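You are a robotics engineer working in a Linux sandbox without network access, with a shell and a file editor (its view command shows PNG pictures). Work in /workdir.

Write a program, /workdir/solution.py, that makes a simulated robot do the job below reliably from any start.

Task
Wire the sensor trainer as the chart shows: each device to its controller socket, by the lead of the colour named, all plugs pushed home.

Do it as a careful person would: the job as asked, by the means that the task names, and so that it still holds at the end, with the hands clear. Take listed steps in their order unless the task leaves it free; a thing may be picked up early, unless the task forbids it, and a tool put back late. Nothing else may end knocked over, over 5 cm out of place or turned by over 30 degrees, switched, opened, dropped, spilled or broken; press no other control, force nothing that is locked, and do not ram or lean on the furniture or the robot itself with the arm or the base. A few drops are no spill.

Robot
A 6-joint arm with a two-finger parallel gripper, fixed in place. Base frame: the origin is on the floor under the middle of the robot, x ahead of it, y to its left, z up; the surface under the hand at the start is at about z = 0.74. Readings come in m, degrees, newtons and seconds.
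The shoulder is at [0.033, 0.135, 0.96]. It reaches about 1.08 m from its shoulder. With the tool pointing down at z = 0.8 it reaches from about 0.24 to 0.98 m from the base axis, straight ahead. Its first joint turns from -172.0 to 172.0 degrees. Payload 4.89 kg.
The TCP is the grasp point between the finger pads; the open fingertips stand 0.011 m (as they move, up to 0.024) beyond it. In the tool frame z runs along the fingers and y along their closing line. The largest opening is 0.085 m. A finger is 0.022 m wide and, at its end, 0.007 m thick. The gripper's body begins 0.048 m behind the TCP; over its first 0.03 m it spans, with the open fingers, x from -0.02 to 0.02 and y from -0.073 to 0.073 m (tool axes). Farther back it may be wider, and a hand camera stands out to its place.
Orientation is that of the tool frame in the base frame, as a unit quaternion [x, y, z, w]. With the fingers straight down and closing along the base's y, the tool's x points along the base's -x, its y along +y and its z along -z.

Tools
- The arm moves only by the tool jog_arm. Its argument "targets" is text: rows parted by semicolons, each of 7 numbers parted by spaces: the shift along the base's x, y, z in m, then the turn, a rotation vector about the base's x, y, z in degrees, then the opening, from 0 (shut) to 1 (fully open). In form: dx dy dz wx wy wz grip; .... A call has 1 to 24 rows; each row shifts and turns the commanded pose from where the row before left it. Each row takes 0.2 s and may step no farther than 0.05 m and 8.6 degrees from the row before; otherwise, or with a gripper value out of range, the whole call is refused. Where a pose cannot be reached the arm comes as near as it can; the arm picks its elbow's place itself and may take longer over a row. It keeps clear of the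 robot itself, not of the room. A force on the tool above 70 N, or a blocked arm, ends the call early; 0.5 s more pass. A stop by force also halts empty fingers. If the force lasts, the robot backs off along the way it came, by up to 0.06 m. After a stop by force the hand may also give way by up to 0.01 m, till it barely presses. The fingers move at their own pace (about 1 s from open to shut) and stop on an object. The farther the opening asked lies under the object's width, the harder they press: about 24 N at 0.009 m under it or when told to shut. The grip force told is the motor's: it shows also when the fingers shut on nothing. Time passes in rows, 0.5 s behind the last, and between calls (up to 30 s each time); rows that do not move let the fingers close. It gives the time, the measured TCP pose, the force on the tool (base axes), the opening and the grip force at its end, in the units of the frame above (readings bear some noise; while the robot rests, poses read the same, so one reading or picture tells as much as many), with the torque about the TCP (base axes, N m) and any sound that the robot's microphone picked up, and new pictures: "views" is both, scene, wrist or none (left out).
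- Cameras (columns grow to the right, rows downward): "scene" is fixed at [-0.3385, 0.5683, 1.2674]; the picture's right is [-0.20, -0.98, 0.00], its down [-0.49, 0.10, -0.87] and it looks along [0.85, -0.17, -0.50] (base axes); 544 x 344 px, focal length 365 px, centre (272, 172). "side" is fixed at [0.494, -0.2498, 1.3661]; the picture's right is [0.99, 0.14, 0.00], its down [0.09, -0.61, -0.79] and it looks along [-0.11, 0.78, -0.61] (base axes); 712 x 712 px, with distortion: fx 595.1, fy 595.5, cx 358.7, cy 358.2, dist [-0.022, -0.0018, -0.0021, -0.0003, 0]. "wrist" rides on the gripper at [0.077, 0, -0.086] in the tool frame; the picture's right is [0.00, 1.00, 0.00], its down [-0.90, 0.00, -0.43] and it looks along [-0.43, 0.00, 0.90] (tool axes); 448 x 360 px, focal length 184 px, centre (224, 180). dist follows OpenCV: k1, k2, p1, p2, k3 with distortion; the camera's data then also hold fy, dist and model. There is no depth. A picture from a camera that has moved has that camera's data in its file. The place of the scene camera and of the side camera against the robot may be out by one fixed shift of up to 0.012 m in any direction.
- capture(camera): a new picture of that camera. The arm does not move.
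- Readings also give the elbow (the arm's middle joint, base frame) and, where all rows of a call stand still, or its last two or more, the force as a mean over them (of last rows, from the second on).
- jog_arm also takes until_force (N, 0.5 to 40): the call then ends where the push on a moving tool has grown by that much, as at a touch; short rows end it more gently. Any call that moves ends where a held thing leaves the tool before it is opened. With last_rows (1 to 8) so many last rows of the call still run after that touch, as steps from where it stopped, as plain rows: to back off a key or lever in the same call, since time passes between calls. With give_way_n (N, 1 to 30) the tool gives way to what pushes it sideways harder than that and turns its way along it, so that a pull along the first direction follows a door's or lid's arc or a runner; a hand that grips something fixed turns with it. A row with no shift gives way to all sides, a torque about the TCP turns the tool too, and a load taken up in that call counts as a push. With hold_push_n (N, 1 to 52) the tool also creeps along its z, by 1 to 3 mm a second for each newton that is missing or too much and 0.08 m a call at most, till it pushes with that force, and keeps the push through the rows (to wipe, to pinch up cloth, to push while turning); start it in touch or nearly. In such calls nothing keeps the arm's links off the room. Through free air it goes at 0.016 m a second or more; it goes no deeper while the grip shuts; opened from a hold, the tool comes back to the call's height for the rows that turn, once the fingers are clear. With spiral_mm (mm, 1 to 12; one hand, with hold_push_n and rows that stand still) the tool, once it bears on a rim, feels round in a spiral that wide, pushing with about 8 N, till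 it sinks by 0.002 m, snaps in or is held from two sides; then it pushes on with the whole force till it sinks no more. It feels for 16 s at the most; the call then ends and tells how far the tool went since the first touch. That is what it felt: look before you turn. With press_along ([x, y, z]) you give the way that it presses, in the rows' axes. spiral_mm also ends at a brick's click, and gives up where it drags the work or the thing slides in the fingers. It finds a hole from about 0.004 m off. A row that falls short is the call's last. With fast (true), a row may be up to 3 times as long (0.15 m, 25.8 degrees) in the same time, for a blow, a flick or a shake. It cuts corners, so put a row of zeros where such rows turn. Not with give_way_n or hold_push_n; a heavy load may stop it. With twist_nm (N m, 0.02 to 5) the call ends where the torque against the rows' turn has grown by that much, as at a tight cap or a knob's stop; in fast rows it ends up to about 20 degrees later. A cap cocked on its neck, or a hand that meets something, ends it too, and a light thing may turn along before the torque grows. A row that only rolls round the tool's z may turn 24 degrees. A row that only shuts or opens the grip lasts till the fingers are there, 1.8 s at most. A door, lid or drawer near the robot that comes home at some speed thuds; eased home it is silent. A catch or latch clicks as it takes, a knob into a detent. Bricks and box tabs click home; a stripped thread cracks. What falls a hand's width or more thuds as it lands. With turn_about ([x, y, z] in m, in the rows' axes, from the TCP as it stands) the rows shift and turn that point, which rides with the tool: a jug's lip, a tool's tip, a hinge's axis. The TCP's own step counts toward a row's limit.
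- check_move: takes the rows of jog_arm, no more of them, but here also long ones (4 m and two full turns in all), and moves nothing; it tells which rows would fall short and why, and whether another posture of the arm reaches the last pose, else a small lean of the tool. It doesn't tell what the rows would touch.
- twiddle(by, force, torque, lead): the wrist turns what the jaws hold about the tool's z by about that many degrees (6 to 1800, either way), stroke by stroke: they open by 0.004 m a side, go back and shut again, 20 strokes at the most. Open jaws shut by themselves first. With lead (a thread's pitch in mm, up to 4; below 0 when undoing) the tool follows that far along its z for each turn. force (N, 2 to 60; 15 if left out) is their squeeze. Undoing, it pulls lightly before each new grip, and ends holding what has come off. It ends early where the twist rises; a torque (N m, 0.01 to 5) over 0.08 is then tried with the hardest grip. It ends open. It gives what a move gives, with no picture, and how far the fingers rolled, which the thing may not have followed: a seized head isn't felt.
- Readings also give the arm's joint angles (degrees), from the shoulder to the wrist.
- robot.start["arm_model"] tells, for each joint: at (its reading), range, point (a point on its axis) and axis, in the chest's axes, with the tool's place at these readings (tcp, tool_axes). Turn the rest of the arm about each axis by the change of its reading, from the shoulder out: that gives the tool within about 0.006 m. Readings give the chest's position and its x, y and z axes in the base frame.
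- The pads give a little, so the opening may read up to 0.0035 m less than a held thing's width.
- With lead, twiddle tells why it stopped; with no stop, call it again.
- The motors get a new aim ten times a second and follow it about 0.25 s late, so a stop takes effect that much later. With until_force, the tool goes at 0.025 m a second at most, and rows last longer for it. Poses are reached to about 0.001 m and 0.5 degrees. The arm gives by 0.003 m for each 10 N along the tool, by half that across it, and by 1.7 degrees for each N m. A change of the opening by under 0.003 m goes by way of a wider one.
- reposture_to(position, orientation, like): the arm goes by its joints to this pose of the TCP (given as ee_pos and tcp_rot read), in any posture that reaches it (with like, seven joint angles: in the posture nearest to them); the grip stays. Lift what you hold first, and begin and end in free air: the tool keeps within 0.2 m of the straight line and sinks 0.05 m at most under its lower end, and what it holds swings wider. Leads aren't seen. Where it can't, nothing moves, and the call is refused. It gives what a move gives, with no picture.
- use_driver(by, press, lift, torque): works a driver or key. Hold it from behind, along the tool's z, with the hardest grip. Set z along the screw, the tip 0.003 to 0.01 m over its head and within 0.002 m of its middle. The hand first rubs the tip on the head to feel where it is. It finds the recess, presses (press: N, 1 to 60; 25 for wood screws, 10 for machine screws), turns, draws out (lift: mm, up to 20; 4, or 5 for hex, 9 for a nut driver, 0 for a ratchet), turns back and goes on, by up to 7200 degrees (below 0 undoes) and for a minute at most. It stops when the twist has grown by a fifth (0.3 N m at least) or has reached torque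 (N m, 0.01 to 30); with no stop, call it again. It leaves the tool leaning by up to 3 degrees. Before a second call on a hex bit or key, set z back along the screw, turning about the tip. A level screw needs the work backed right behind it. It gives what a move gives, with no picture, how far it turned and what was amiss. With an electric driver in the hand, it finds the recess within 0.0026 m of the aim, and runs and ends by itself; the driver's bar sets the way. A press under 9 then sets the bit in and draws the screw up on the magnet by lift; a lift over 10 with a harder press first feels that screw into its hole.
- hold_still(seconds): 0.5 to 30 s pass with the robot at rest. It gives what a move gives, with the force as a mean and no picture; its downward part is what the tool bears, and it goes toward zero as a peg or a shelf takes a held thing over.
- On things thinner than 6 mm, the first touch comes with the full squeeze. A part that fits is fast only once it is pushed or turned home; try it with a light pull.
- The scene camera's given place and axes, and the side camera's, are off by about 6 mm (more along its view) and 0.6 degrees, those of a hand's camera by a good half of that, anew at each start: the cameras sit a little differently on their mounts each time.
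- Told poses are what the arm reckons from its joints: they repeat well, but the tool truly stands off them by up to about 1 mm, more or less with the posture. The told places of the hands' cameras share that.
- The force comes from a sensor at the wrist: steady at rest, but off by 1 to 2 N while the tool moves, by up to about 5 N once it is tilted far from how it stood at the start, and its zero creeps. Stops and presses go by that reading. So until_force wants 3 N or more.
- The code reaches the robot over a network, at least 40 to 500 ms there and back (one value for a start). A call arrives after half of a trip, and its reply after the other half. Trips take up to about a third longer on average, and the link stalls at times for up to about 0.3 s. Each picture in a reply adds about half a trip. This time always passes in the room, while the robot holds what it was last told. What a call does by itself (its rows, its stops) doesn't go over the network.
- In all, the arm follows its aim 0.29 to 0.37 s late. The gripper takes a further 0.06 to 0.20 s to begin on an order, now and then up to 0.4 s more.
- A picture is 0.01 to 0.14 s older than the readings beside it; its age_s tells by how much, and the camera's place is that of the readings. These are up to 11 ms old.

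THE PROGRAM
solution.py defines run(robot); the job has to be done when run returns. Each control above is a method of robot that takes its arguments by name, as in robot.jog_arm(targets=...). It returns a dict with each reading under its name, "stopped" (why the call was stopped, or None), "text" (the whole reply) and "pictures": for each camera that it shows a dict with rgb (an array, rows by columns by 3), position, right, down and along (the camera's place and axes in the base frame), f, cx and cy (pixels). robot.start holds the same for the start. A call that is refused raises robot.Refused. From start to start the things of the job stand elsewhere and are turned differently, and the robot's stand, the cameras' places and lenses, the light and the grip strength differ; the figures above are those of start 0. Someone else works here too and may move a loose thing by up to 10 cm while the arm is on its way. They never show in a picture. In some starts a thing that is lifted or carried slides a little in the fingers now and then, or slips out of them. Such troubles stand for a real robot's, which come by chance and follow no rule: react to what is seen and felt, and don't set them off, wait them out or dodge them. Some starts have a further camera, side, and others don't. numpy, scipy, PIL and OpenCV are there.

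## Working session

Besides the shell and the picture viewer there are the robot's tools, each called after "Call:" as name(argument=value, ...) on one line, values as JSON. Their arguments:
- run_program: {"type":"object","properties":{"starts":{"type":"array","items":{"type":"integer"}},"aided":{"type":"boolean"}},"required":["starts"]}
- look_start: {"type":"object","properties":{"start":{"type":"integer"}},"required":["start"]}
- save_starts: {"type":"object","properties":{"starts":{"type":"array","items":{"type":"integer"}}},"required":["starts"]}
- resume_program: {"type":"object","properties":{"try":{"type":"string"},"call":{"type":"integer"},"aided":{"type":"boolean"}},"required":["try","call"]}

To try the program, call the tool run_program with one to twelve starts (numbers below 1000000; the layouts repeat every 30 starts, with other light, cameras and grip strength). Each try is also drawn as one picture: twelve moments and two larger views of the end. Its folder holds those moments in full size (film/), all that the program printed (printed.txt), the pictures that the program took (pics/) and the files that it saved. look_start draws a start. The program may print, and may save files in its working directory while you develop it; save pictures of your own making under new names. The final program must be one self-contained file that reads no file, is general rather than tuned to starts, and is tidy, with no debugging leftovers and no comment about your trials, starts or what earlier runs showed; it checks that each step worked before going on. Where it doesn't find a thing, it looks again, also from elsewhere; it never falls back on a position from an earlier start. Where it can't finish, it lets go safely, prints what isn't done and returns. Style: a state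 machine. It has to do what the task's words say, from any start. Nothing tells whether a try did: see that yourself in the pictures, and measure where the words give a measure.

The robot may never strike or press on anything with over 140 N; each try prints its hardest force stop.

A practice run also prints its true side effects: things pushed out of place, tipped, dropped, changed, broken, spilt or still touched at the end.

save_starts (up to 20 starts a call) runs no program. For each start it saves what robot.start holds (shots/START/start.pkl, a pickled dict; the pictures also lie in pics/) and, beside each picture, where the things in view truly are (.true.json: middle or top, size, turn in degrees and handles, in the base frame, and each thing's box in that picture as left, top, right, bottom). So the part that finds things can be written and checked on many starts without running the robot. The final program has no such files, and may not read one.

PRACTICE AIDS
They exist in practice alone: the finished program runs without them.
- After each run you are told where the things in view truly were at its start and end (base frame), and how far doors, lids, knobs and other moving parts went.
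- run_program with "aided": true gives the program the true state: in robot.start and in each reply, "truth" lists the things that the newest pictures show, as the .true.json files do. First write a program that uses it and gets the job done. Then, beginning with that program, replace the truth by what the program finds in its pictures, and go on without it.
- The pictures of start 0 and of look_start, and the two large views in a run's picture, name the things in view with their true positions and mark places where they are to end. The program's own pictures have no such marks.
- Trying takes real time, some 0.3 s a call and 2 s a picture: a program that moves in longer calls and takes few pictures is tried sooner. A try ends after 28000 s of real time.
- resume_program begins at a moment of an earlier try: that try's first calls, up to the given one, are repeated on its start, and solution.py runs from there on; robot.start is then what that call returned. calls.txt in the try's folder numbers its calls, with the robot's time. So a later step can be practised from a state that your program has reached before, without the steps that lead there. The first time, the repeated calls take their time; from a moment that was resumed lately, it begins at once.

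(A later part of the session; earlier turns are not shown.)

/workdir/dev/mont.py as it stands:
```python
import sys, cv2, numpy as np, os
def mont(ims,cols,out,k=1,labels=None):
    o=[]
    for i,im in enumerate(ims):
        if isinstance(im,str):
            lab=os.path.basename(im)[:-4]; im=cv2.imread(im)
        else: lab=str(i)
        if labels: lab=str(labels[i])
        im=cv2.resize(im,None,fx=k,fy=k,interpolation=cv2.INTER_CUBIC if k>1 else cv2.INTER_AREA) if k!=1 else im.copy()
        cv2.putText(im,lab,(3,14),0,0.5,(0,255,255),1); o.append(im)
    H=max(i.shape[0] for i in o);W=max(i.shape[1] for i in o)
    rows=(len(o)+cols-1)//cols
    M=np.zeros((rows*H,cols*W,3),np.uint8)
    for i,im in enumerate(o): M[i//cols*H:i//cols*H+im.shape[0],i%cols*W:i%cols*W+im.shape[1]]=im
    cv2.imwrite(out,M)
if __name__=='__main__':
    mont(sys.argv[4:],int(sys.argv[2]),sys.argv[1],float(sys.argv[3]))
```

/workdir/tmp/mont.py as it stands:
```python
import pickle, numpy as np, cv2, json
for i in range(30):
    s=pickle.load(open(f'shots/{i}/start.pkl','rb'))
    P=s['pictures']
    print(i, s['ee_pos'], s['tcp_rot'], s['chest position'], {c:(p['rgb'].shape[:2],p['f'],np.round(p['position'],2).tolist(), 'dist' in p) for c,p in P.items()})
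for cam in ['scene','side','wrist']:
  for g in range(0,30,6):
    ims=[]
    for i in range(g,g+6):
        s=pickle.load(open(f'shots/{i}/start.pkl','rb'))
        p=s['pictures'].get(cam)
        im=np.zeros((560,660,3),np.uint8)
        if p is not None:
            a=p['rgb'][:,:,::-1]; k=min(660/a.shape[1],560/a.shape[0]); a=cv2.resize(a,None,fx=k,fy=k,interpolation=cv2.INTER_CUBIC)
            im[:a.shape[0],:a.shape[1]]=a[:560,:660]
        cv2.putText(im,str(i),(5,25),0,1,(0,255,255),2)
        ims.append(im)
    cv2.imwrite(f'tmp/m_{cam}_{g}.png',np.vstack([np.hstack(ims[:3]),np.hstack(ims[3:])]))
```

Call:
run_program(starts=[1,2,4,5,6,9,13,14,18,22,24,28], aided=true)

```text
start 1: the program ran to its end; ended at 28 s after 12 calls; force stops 0; side effects: none; picture: runs/007_start1/film.png
truly, at the start (base frame, m): yellow lead middle [0.455, -0.397, 0.743]; yellow plug middle [0.544, -0.483, 0.747], turned -150.0 degrees; yellow plug middle [0.484, -0.517, 0.747], turned -150.0 degrees; green lead middle [0.673, -0.136, 0.743]; green plug middle [0.729, -0.245, 0.747], turned -169.0 degrees; green plug middle [0.663, -0.259, 0.747], turned -169.0 degrees; blue lead middle [0.241, -0.509, 0.743]; blue plug middle [0.364, -0.518, 0.747], turned -111.0 degrees; blue plug middle [0.34, -0.582, 0.747], turned -110.0 degrees; red lead middle [0.376, -0.284, 0.743]; red plug middle [0.467, -0.367, 0.747], turned -148.0 degrees; red plug middle [0.409, -0.403, 0.747], turned -149.0 degrees; white lead middle [0.176, -0.532, 0.745]; white plug middle [0.276, -0.601, 0.747], turned -136.0 degrees; white plug middle [0.227, -0.644, 0.747], turned -142.0 degrees
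truly, at the end (base frame, m): yellow lead middle [0.455, -0.397, 0.743]; yellow plug middle [0.544, -0.483, 0.747], turned -150.0 degrees; yellow plug middle [0.484, -0.517, 0.747], turned -150.0 degrees; green lead middle [0.673, -0.136, 0.743]; green plug middle [0.729, -0.245, 0.747], turned -169.0 degrees; green plug middle [0.663, -0.259, 0.747], turned -169.0 degrees; blue lead middle [0.241, -0.509, 0.743]; blue plug middle [0.364, -0.518, 0.747], turned -111.0 degrees; blue plug middle [0.34, -0.582, 0.747], turned -110.0 degrees; red lead middle [0.376, -0.284, 0.743]; red plug middle [0.467, -0.367, 0.747], turned -148.0 degrees; red plug middle [0.409, -0.403, 0.747], turned -149.0 degrees; white lead middle [0.176, -0.532, 0.745]; white plug middle [0.276, -0.601, 0.747], turned -136.0 degrees; white plug middle [0.227, -0.644, 0.747], turned -142.0 degrees; wiring chart middle [0.709, -0.699, 0.873], turned -129.0 degrees
end

start 2: the program ran to its end; ended at 28 s after 12 calls; force stops 0; side effects: none; picture: runs/007_start2/film.png
truly, at the start (base frame, m): yellow lead middle [0.7, 0.006, 0.743]; yellow plug middle [0.822, -0.003, 0.747], turned -111.0 degrees; yellow plug middle [0.798, -0.067, 0.747], turned -111.0 degrees; green lead middle [0.625, 0.243, 0.743]; green plug middle [0.739, 0.29, 0.747], turned -84.0 degrees; green plug middle [0.747, 0.222, 0.747], turned -84.0 degrees; blue lead middle [0.579, -0.057, 0.743]; blue plug middle [0.702, -0.045, 0.747], turned -100.0 degrees; blue plug middle [0.69, -0.112, 0.747], turned -100.0 degrees; red lead middle [0.678, 0.124, 0.743]; red plug middle [0.8, 0.14, 0.747], turned -99.0 degrees; red plug middle [0.79, 0.073, 0.747], turned -99.0 degrees; white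 lead middle [0.703, -0.338, 0.743]; white plug middle [0.824, -0.315, 0.747], turned -95.0 degrees; white plug middle [0.818, -0.383, 0.747], turned -95.0 degrees
truly, at the end (base frame, m): yellow lead middle [0.7, 0.006, 0.743]; yellow plug middle [0.822, -0.003, 0.747], turned -111.0 degrees; yellow plug middle [0.798, -0.067, 0.747], turned -111.0 degrees; green lead middle [0.625, 0.243, 0.743]; green plug middle [0.739, 0.29, 0.747], turned -84.0 degrees; green plug middle [0.747, 0.222, 0.747], turned -84.0 degrees; blue lead middle [0.579, -0.057, 0.743]; blue plug middle [0.702, -0.045, 0.747], turned -100.0 degrees; blue plug middle [0.69, -0.112, 0.747], turned -100.0 degrees; red lead middle [0.678, 0.124, 0.743]; red plug middle [0.8, 0.14, 0.747], turned -99.0 degrees; red plug middle [0.79, 0.073, 0.747], turned -99.0 degrees; white lead middle [0.703, -0.338, 0.743]; white plug middle [0.824, -0.315, 0.747], turned -95.0 degrees; white plug middle [0.818, -0.383, 0.747], turned -95.0 degrees; wiring chart middle [1.057, -0.081, 0.873], turned -87.0 degrees
end

start 4: the program ran to its end; ended at 28 s after 12 calls; force stops 0; side effects: none; picture: runs/007_start4/film.png
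truly, at the start (base frame, m): yellow lead middle [0.594, -0.097, 0.743]; yellow plug middle [0.717, -0.099, 0.747], turned -107.0 degrees; yellow plug middle [0.697, -0.163, 0.747], turned -107.0 degrees; green lead middle [0.492, 0.093, 0.743]; green plug middle [0.609, 0.131, 0.747], turned -88.0 degrees; green plug middle [0.612, 0.063, 0.747], turned -88.0 degrees; blue lead middle [0.589, -0.234, 0.743]; blue plug middle [0.711, -0.251, 0.747], turned -114.0 degrees; blue plug middle [0.684, -0.313, 0.747], turned -114.0 degrees; red lead middle [0.575, -0.001, 0.743]; red plug middle [0.681, 0.061, 0.747], turned -75.0 degrees; red plug middle [0.699, -0.005, 0.747], turned -75.0 degrees; white lead middle [0.483, -0.406, 0.743]; white plug middle [0.59, -0.346, 0.747], turned -77.0 degrees; white plug middle [0.606, -0.411, 0.747], turned -77.0 degrees
truly, at the end (base frame, m): yellow lead middle [0.594, -0.097, 0.743]; yellow plug middle [0.717, -0.099, 0.747], turned -107.0 degrees; yellow plug middle [0.697, -0.163, 0.747], turned -107.0 degrees; green lead middle [0.492, 0.093, 0.743]; green plug middle [0.609, 0.131, 0.747], turned -88.0 degrees; green plug middle [0.612, 0.063, 0.747], turned -88.0 degrees; blue lead middle [0.589, -0.234, 0.743]; blue plug middle [0.711, -0.251, 0.747], turned -114.0 degrees; blue plug middle [0.684, -0.313, 0.747], turned -114.0 degrees; red lead middle [0.575, -0.001, 0.743]; red plug middle [0.681, 0.061, 0.747], turned -75.0 degrees; red plug middle [0.699, -0.005, 0.747], turned -75.0 degrees; white lead middle [0.483, -0.406, 0.743]; white plug middle [0.59, -0.346, 0.747], turned -77.0 degrees; white plug middle [0.606, -0.411, 0.747], turned -77.0 degrees; wiring chart middle [0.949, -0.211, 0.873],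 turned -90.0 degrees
  return _methods._mean(a, axis=axis, dtype=dtype,
  ret = ret.dtype.type(ret / rcount)
end

start 5: the program ran to its end; ended at 35 s after 12 calls; force stops 0; side effects: none; picture: runs/007_start5/film.png
truly, at the start (base frame, m): yellow lead middle [0.62, -0.003, 0.743]; yellow plug middle [0.738, -0.017, 0.747], turned -112.0 degrees; yellow plug middle [0.726, -0.064, 0.747], turned -105.0 degrees; green lead middle [0.639, 0.23, 0.743]; green plug middle [0.762, 0.24, 0.747], turned -101.0 degrees; green plug middle [0.748, 0.173, 0.747], turned -101.0 degrees; blue lead middle [0.698, -0.119, 0.743]; blue plug middle [0.816, -0.155, 0.747], turned -123.0 degrees; blue plug middle [0.779, -0.212, 0.747], turned -123.0 degrees; red lead middle [0.694, -0.004, 0.745]; red plug middle [0.805, 0.045, 0.747], turned -84.0 degrees; red plug middle [0.818, -0.024, 0.747], turned -86.0 degrees; white lead middle [0.721, -0.386, 0.743]; white plug middle [0.82, -0.314, 0.747], turned -70.0 degrees; white plug middle [0.844, -0.378, 0.747], turned -70.0 degrees; red tape gun middle [0.739, 0.494, 0.769], turned 10.0 degrees
truly, at the end (base frame, m): yellow lead middle [0.62, -0.003, 0.743]; yellow plug middle [0.738, -0.017, 0.747], turned -112.0 degrees; yellow plug middle [0.726, -0.064, 0.747], turned -105.0 degrees; green lead middle [0.639, 0.23, 0.743]; green plug middle [0.762, 0.24, 0.747], turned -101.0 degrees; green plug middle [0.748, 0.173, 0.747], turned -101.0 degrees; blue lead middle [0.698, -0.119, 0.743]; blue plug middle [0.816, -0.155, 0.747], turned -123.0 degrees; blue plug middle [0.779, -0.212, 0.747], turned -123.0 degrees; red lead middle [0.694, -0.004, 0.745]; red plug middle [0.805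, 0.045, 0.747], turned -84.0 degrees; red plug middle [0.818, -0.024, 0.747], turned -86.0 degrees; white lead middle [0.721, -0.386, 0.743]; white plug middle [0.82, -0.314, 0.747], turned -70.0 degrees; white plug middle [0.844, -0.378, 0.747], turned -70.0 degrees; wiring chart middle [1.063, -0.059, 0.873], turned -93.0 degrees
end

start 6: the program ran to its end; ended at 28 s after 12 calls; force stops 0; side effects: none; picture: runs/007_start6/film.png
truly, at the start (base frame, m): yellow lead middle [0.502, -0.063, 0.743]; yellow plug middle [0.618, -0.104, 0.747], turned -125.0 degrees; yellow plug middle [0.578, -0.159, 0.747], turned -124.0 degrees; green lead middle [0.495, 0.062, 0.744]; green plug middle [0.572, 0.158, 0.747], turned -54.0 degrees; green plug middle [0.611, 0.103, 0.747], turned -54.0 degrees; blue lead middle [0.542, -0.24, 0.743]; blue plug middle [0.664, -0.224, 0.747], turned -98.0 degrees; blue plug middle [0.654, -0.291, 0.747], turned -98.0 degrees; red lead middle [0.451, -0.007, 0.745]; red plug middle [0.572, 0.018, 0.748], turned -93.0 degrees; red plug middle [0.567, -0.048, 0.747], turned -97.0 degrees; white lead middle [0.452, -0.268, 0.744]; white plug middle [0.574, -0.261, 0.747], turned -104.0 degrees; white plug middle [0.56, -0.328, 0.747], turned -103.0 degrees; wiring chart middle [0.906, -0.183, 0.873], turned -84.0 degrees
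truly, at the end (base frame, m): yellow lead middle [0.502, -0.063, 0.743]; yellow plug middle [0.618, -0.104, 0.747], turned -125.0 degrees; yellow plug middle [0.578, -0.159, 0.747], turned -124.0 degrees; green lead middle [0.495, 0.062, 0.744]; green plug middle [0.572, 0.158, 0.747], turned -54.0 degrees; green plug middle [0.611, 0.103, 0.747], turned -54.0 degrees; blue lead middle [0.542, -0.24, 0.743]; blue plug middle [0.664, -0.224, 0.747], turned -98.0 degrees; blue plug middle [0.654, -0.291, 0.747], turned -98.0 degrees; red lead middle [0.451, -0.007, 0.745]; red plug middle [0.572, 0.018, 0.748], turned -93.0 degrees; red plug middle [0.567, -0.048, 0.747], turned -97.0 degrees; white lead middle [0.452, -0.268, 0.744]; white plug middle [0.574, -0.261, 0.747], turned -104.0 degrees; white plug middle [0.56, -0.328, 0.747], turned -103.0 degrees; wiring chart middle [0.906, -0.183, 0.873], turned -84.0 degrees
end

start 9: the program ran to its end; ended at 28 s after 12 calls; force stops 0; side effects: none; picture: runs/007_start9/film.png
truly, at the start (base frame, m): yellow lead middle [0.549, -0.175, 0.743]; yellow plug middle [0.642, -0.096, 0.747], turned -66.0 degrees; yellow plug middle [0.67, -0.158, 0.747], turned -66.0 degrees; green lead middle [0.508, 0.139, 0.743]; green plug middle [0.631, 0.144, 0.747], turned -103.0 degrees; green plug middle [0.615, 0.078, 0.747], turned -103.0 degrees; blue lead middle [0.578, -0.27, 0.744]; blue plug middle [0.688, -0.209, 0.747], turned -77.0 degrees; blue plug middle [0.698, -0.277, 0.747], turned -75.0 degrees; red lead middle [0.578, 0.029, 0.743]; red plug middle [0.696, 0.07, 0.747], turned -90.0 degrees; red plug middle [0.696, 0.002, 0.747], turned -90.0 degrees; white lead middle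 [0.574, -0.354, 0.744]; white plug middle [0.693, -0.389, 0.747], turned -121.0 degrees; white plug middle [0.654, -0.446, 0.747], turned -124.0 degrees
truly, at the end (base frame, m): yellow lead middle [0.549, -0.175, 0.743]; yellow plug middle [0.642, -0.096, 0.747], turned -66.0 degrees; yellow plug middle [0.67, -0.158, 0.747], turned -66.0 degrees; green lead middle [0.508, 0.139, 0.743]; green plug middle [0.631, 0.144, 0.747], turned -103.0 degrees; green plug middle [0.615, 0.078, 0.747], turned -103.0 degrees; blue lead middle [0.578, -0.27, 0.744]; blue plug middle [0.688, -0.209, 0.747], turned -77.0 degrees; blue plug middle [0.698, -0.277, 0.747], turned -75.0 degrees; red lead middle [0.578, 0.029, 0.743]; red plug middle [0.696, 0.07, 0.747], turned -90.0 degrees; red plug middle [0.696, 0.002, 0.747], turned -90.0 degrees; white lead middle [0.574, -0.354, 0.744]; white plug middle [0.693, -0.389, 0.747], turned -121.0 degrees; white plug middle [0.654, -0.446, 0.747], turned -124.0 degrees; wiring chart middle [1.001, -0.245, 0.873], turned -95.0 degrees
end

start 13: the program ran to its end; ended at 27 s after 12 calls; force stops 0; side effects: none; picture: runs/007_start13/film.png
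truly, at the start (base frame, m): yellow lead middle [0.639, -0.002, 0.743]; yellow plug middle [0.762, 0.006, 0.747], turned -102.0 degrees; yellow plug middle [0.748, -0.06, 0.747], turned -102.0 degrees; green lead middle [0.584, 0.155, 0.743]; green plug middle [0.707, 0.154, 0.747], turned -108.0 degrees; green plug middle [0.688, 0.089, 0.747], turned -106.0 degrees; blue lead middle [0.62, -0.143, 0.743]; blue plug middle [0.736, -0.101, 0.747], turned -86.0 degrees; blue plug middle [0.741, -0.169, 0.747], turned -86.0 degrees; red lead middle [0.679, 0.159, 0.744]; red plug middle [0.798, 0.167, 0.747], turned -102.0 degrees; red plug middle [0.79, 0.1, 0.747], turned -102.0 degrees; white lead middle [0.591, -0.239, 0.743]; white plug middle [0.709, -0.275, 0.747], turned -123.0 degrees; white plug middle [0.672, -0.332, 0.747], turned -123.0 degrees
truly, at the end (base frame, m): yellow lead middle [0.639, -0.002, 0.743]; yellow plug middle [0.762, 0.006, 0.747], turned -102.0 degrees; yellow plug middle [0.748, -0.06, 0.747], turned -102.0 degrees; green lead middle [0.584, 0.155, 0.743]; green plug middle [0.707, 0.154, 0.747], turned -108.0 degrees; green plug middle [0.688, 0.089, 0.747], turned -106.0 degrees; blue lead middle [0.62, -0.143, 0.743]; blue plug middle [0.736, -0.101, 0.747], turned -86.0 degrees; blue plug middle [0.741, -0.169, 0.747], turned -86.0 degrees; red lead middle [0.679, 0.159, 0.744]; red plug middle [0.798, 0.167, 0.747], turned -102.0 degrees; red plug middle [0.79, 0.1, 0.747], turned -102.0 degrees; white lead middle [0.591, -0.239, 0.743]; white plug middle [0.709, -0.275, 0.747], turned -123.0 degrees; white plug middle [0.672, -0.332, 0.747], turned -123.0 degrees; wiring chart middle [1.09, -0.018, 0.873], turned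 -97.0 degrees
end

start 14: the program ran to its end; ended at 27 s after 12 calls; force stops 0; side effects: none; picture: runs/007_start14/film.png
truly, at the start (base frame, m): yellow lead middle [0.547, -0.058, 0.743]; yellow plug middle [0.67, -0.069, 0.747], turned -111.0 degrees; yellow plug middle [0.646, -0.132, 0.747], turned -111.0 degrees; green lead middle [0.495, 0.207, 0.743]; green plug middle [0.618, 0.199, 0.747], turned -110.0 degrees; green plug middle [0.595, 0.135, 0.747], turned -110.0 degrees; blue lead middle [0.596, -0.246, 0.743]; blue plug middle [0.708, -0.196, 0.747], turned -82.0 degrees; blue plug middle [0.718, -0.263, 0.747], turned -82.0 degrees; red lead middle [0.479, 0.059, 0.743]; red plug middle [0.601, 0.043, 0.747], turned -113.0 degrees; red plug middle [0.575, -0.019, 0.747], turned -113.0 degrees; white lead middle [0.608, -0.451, 0.743]; white plug middle [0.694, -0.363, 0.747], turned -60.0 degrees; white plug middle [0.728, -0.422, 0.747], turned -60.0 degrees; red tape gun middle [0.639, 0.444, 0.769], turned 10.0 degrees
truly, at the end (base frame, m): yellow lead middle [0.547, -0.058, 0.743]; yellow plug middle [0.67, -0.069, 0.747], turned -111.0 degrees; yellow plug middle [0.646, -0.132, 0.747], turned -111.0 degrees; green lead middle [0.495, 0.207, 0.743]; green plug middle [0.618, 0.199, 0.747], turned -110.0 degrees; green plug middle [0.595, 0.135, 0.747], turned -110.0 degrees; blue lead middle [0.596, -0.246, 0.743]; blue plug middle [0.708, -0.196, 0.747], turned -82.0 degrees; blue plug middle [0.718, -0.263, 0.747], turned -82.0 degrees; red lead middle [0.479, 0.059, 0.743]; red plug middle [0.601, 0.043, 0.747], turned -113.0 degrees; red plug middle [0.575, -0.019, 0.747], turned -113.0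 degrees; white lead middle [0.608, -0.451, 0.743]; white plug middle [0.694, -0.363, 0.747], turned -60.0 degrees; white plug middle [0.728, -0.422, 0.747], turned -60.0 degrees; wiring chart middle [0.957, -0.194, 0.873], turned -96.0 degrees
end

start 18: the program ran to its end; ended at 28 s after 12 calls; force stops 0; side effects: none; picture: runs/007_start18/film.png
truly, at the start (base frame, m): yellow lead middle [0.694, -0.039, 0.744]; yellow plug middle [0.814, -0.007, 0.747], turned -83.0 degrees; yellow plug middle [0.809, -0.053, 0.747], turned -81.0 degrees; green lead middle [0.582, 0.14, 0.739]; green plug middle [0.702, 0.16, 0.747], turned -96.0 degrees; green plug middle [0.695, 0.093, 0.747], turned -96.0 degrees; blue lead middle [0.656, -0.168, 0.743]; blue plug middle [0.778, -0.147, 0.747], turned -96.0 degrees; blue plug middle [0.77, -0.215, 0.747], turned -96.0 degrees; red lead middle [0.745, 0.036, 0.743]; red plug middle [0.841, 0.114, 0.747], turned -66.0 degrees; red plug middle [0.865, 0.051, 0.747], turned -68.0 degrees; white lead middle [0.677, -0.268, 0.743]; white plug middle [0.799, -0.256, 0.747], turned -100.0 degrees; white plug middle [0.787, -0.323, 0.747], turned -100.0 degrees
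truly, at the end (base frame, m): yellow lead middle [0.694, -0.039, 0.744]; yellow plug middle [0.814, -0.007, 0.747], turned -83.0 degrees; yellow plug middle [0.809, -0.053, 0.747], turned -81.0 degrees; green lead middle [0.582, 0.14, 0.739]; green plug middle [0.702, 0.16, 0.747], turned -96.0 degrees; green plug middle [0.695, 0.093, 0.747], turned -96.0 degrees; blue lead middle [0.656, -0.168, 0.743]; blue plug middle [0.778, -0.147, 0.747], turned -96.0 degrees; blue plug middle [0.77, -0.215, 0.747], turned -96.0 degrees; red lead middle [0.745, 0.036, 0.743]; red plug middle [0.841, 0.114, 0.747], turned -66.0 degrees; red plug middle [0.865, 0.051, 0.747], turned -68.0 degrees; white lead middle [0.677, -0.268, 0.743]; white plug middle [0.799, -0.256, 0.747], turned -100.0 degrees; white plug middle [0.787, -0.323, 0.747], turned -100.0 degrees; wiring chart middle [1.144, -0.107, 0.873], turned -98.0 degrees
end

start 22: the program ran to its end; ended at 28 s after 12 calls; force stops 0; side effects: none; picture: runs/007_start22/film.png
truly, at the start (base frame, m): yellow lead middle [0.594, -0.038, 0.743]; yellow plug middle [0.719, -0.012, 0.747], turned -87.0 degrees; yellow plug middle [0.704, -0.072, 0.747], turned -92.0 degrees; green lead middle [0.548, 0.191, 0.743]; green plug middle [0.634, 0.288, 0.747], turned -55.0 degrees; green plug middle [0.661, 0.224, 0.747], turned -57.0 degrees; blue lead middle [0.601, -0.127, 0.743]; blue plug middle [0.725, -0.135, 0.747], turned -103.0 degrees; blue plug middle [0.7, -0.198, 0.747], turned -112.0 degrees; red lead middle [0.545, 0.074, 0.743]; red plug middle [0.639, 0.139, 0.747], turned -72.0 degrees; red plug middle [0.674, 0.089, 0.747], turned -77.0 degrees; white lead middle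 [0.601, -0.342, 0.743]; white plug middle [0.708, -0.28, 0.747], turned -76.0 degrees; white plug middle [0.724, -0.346, 0.747], turned -76.0 degrees
truly, at the end (base frame, m): yellow lead middle [0.594, -0.038, 0.743]; yellow plug middle [0.719, -0.012, 0.747], turned -87.0 degrees; yellow plug middle [0.704, -0.072, 0.747], turned -92.0 degrees; green lead middle [0.548, 0.191, 0.743]; green plug middle [0.634, 0.288, 0.747], turned -55.0 degrees; green plug middle [0.661, 0.224, 0.747], turned -57.0 degrees; blue lead middle [0.601, -0.127, 0.743]; blue plug middle [0.725, -0.135, 0.747], turned -103.0 degrees; blue plug middle [0.7, -0.198, 0.747], turned -112.0 degrees; red lead middle [0.545, 0.074, 0.743]; red plug middle [0.639, 0.139, 0.747], turned -72.0 degrees; red plug middle [0.674, 0.089, 0.747], turned -77.0 degrees; white lead middle [0.601, -0.342, 0.743]; white plug middle [0.708, -0.28, 0.747], turned -76.0 degrees; white plug middle [0.724, -0.346, 0.747], turned -76.0 degrees; wiring chart middle [0.995, 0.0, 0.873], turned -94.0 degrees
end

start 24: the program ran to its end; ended at 26 s after 12 calls; force stops 0; side effects: none; picture: runs/007_start24/film.png
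truly, at the start (base frame, m): yellow lead middle [0.387, 0.451, 0.744]; yellow plug middle [0.49, 0.518, 0.748], turned -72.0 degrees; yellow plug middle [0.511, 0.453, 0.747], turned -73.0 degrees; green lead middle [0.189, 0.683, 0.743]; green plug middle [0.281, 0.765, 0.747], turned -64.0 degrees; green plug middle [0.31, 0.704, 0.747], turned -64.0 degrees; blue lead middle [0.519, 0.354, 0.743]; blue plug middle [0.592, 0.453, 0.747], turned -52.0 degrees; blue plug middle [0.634, 0.4, 0.747], turned -52.0 degrees; red lead middle [0.401, 0.53, 0.743]; red plug middle [0.386, 0.651, 0.747], turned -9.0 degrees; red plug middle [0.453, 0.641, 0.747], turned -9.0 degrees; white lead middle [0.632, 0.205, 0.743]; white plug middle [0.684, 0.317, 0.747], turned -41.0 degrees; white plug middle [0.735, 0.272, 0.747], turned -41.0 degrees
truly, at the end (base frame, m): yellow lead middle [0.387, 0.451, 0.744]; yellow plug middle [0.49, 0.518, 0.748], turned -72.0 degrees; yellow plug middle [0.511, 0.453, 0.747], turned -73.0 degrees; green lead middle [0.189, 0.683, 0.743]; green plug middle [0.281, 0.765, 0.747], turned -64.0 degrees; green plug middle [0.31, 0.704, 0.747], turned -64.0 degrees; blue lead middle [0.519, 0.354, 0.743]; blue plug middle [0.592, 0.453, 0.747], turned -52.0 degrees; blue plug middle [0.634, 0.4, 0.747], turned -52.0 degrees; red lead middle [0.401, 0.53, 0.743]; red plug middle [0.386, 0.651, 0.747], turned -9.0 degrees; red plug middle [0.453, 0.641, 0.747], turned -9.0 degrees; white lead middle [0.632, 0.205, 0.743]; white plug middle [0.684, 0.317, 0.747], turned -41.0 degrees; white plug middle [0.735, 0.272, 0.747], turned -41.0 degrees; wiring chart middle [0.844, 0.66, 0.873], turned -43.0 degrees
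end

start 28: the program ran to its end; ended at 30 s after 12 calls; force stops 0; side effects: none; picture: runs/007_start28/film.png
truly, at the start (base frame, m): yellow lead middle [0.482, 0.033, 0.743]; yellow plug middle [0.6, 0.069, 0.748], turned -88.0 degrees; yellow plug middle [0.6, 0.002, 0.747], turned -89.0 degrees; green lead middle [0.519, 0.417, 0.743]; green plug middle [0.632, 0.369, 0.747], turned -129.0 degrees; green plug middle [0.589, 0.316, 0.747], turned -129.0 degrees; blue lead middle [0.556, -0.038, 0.746]; blue plug middle [0.671, 0.002, 0.747], turned -91.0 degrees; blue plug middle [0.67, -0.066, 0.747], turned -91.0 degrees; red lead middle [0.564, 0.04, 0.744]; red plug middle [0.64, 0.137, 0.747], turned -54.0 degrees; red plug middle [0.679, 0.082, 0.747], turned -54.0 degrees; white lead middle [0.428, -0.058, 0.743]; white plug middle [0.553, -0.077, 0.747], turned -111.0 degrees; white plug middle [0.519, -0.135, 0.747], turned -115.0 degrees
truly, at the end (base frame, m): yellow lead middle [0.482, 0.033, 0.743]; yellow plug middle [0.6, 0.069, 0.748], turned -88.0 degrees; yellow plug middle [0.6, 0.002, 0.747], turned -89.0 degrees; green lead middle [0.519, 0.417, 0.743]; green plug middle [0.632, 0.369, 0.747], turned -129.0 degrees; green plug middle [0.589, 0.316, 0.747], turned -129.0 degrees; blue lead middle [0.556, -0.038, 0.746]; blue plug middle [0.671, 0.002, 0.747], turned -91.0 degrees; blue plug middle [0.67, -0.066, 0.747], turned -91.0 degrees; red lead middle [0.564, 0.04, 0.744]; red plug middle [0.64, 0.137, 0.747], turned -54.0 degrees; red plug middle [0.679, 0.082, 0.747], turned -54.0 degrees; white lead middle [0.428, -0.058, 0.743]; white plug middle [0.553, -0.077, 0.747], turned -111.0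 degrees; white plug middle [0.519, -0.135, 0.747], turned -115.0 degrees; wiring chart middle [0.949, 0.017, 0.873], turned -90.0 degrees
end
```

```bash
cd /workdir; ls runs | tr '\n' ' '
```

```text
002_start1 004_start0 005_start0 006_start0 006_start20 006_start25 006_start3 007_start1 007_start13 007_start14 007_start18 007_start2 007_start22 007_start24 007_start28 007_start4 007_start5 007_start6 007_start9 
```

```bash
cd /workdir; for s in 4 5 ; do grep -v "^   #" runs/007_start$s/trace.txt | cut -c1-150; done; for d in runs/007*; do grep -v "^   #" $d/trace.txt | sed -n 6p| cut -c1-150; done
cat > tmp/s2.py <<'E'
import sys,pickle,glob; sys.path.insert(0,'dev')
from mont import mont
ims=[];lab=[]
for s in (4,9,14,22):
    L=pickle.load(open(f'runs/007_start{s}/log.pkl','rb'))
    for i in (1,7,8,12):
        ims.append(L[i][2]['pictures']['wrist']['rgb'][:,:,::-1]);lab.append(f'{s}:{i}')
mont(ims,4,'tmp/a.png',1.0,lab)
E
python3 tmp/s2.py
```

```text
[ 0.739      -0.143       0.59228869] 0.9011027129134164
[ 0.772      -0.165       0.09258147] 1.0041437832731754
0 [ 0.772 -0.165  0.74 ] 0.09258147259856386 nan
0 [ 0.772 -0.165  0.74 ] 0.09258147259856386 [0. 0. 0. 0. 0. 0.] nan
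0 [ 0.772 -0.165  0.74 ] 0.09258147259856386 [0. 0. 0. 0. 0. 0.] nan
0 [ 0.772 -0.165  0.74 ] 0.09258147259856386 [0. 0. 0. 0. 0. 0.] nan
end
[ 0.849      -0.073       1.48688624] 0.7684028734701376
[ 0.847     -0.076      1.4858243] 1.0807493563819057
12 [ 0.8503495  -0.07121477  0.73994338] 0.11876610307134462 0.019868382076737134
8 [ 0.8487395  -0.07037648  0.73867604] 0.14443322949595883 [ 0.73  0.41 -1.69 -0.41  3.21  4.07] 0.015887126164784604
9 [ 0.84876467 -0.07048399  0.73802092] 0.08899962251512808 [ 0.77  0.02 -1.24 -0.14  2.61  4.69] 0.021155907852062228
11 [ 0.84871441 -0.07062371  0.74093992] 0.203301712666119 [ 0.47  2.28 -3.08 -0.76  3.77  2.98] 0.06890185870385324
end
11 [ 0.51602656 -0.54530571  0.74095812] -44.97339966119686 [-0.52 -0.37  7.99  4.65  1.86  4.28] 0.03501369598366466
11 [ 0.8499981  -0.06909301  0.74033209] 0.03672179491775173 [-3.16  2.21 -6.08 -3.55  1.71 -8.99] 0.037196146017009823
3 [ 0.75053754 -0.12082335  0.74152833] 0.12488219620652413 [ 0.92 -0.74  1.67  7.68 -0.39  4.65] 0.05231170017704301
11 [ 0.90017094 -0.06714994  0.73930885] -0.10261962274513259 [-2.8   2.9   3.24 -3.36 -4.37  9.23] 0.04844457083504494
11 [ 0.85029879 -0.07068069  0.74069976] -0.2565842883313008 [ 3.85  2.68  5.38 -2.4  -6.52  2.27] 0.0422694179533778
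11 [ 0.75055767 -0.07143297  0.7404907 ] 0.06012121838222758 [ 1.44 -1.67 -0.17  3.83 -1.32  2.23] 0.052945186373690944
11 [0.57976844 0.55013841 0.74048106] 45.0429441364033 [-5.64  1.14 -2.73  5.7  -8.21 -3.59] 0.03688756973363638
11 [0.69869547 0.02995256 0.74036053] 0.10134761829551112 [-0.9  -0.99  4.24  0.56 -1.03  1.14] 0.040042242885675705
0 [ 0.772 -0.165  0.74 ] 0.09258147259856386 [0. 0. 0. 0. 0. 0.] nan
11 [ 0.84871441 -0.07062371  0.74093992] 0.203301712666119 [ 0.47  2.28 -3.08 -0.76  3.77  2.98] 0.06890185870385324
7 [ 0.70063254 -0.17060633  0.74057566] 0.10277338797353333 [-0.16 -0.36  2.45 -3.91  2.27  1.06] 0.06005870599128116
11 [ 0.74994413 -0.1715274   0.74252703] 0.09164777154553529 [-2.8   1.09 -3.55  0.33  5.58 -0.83] 0.040050871520307396
```

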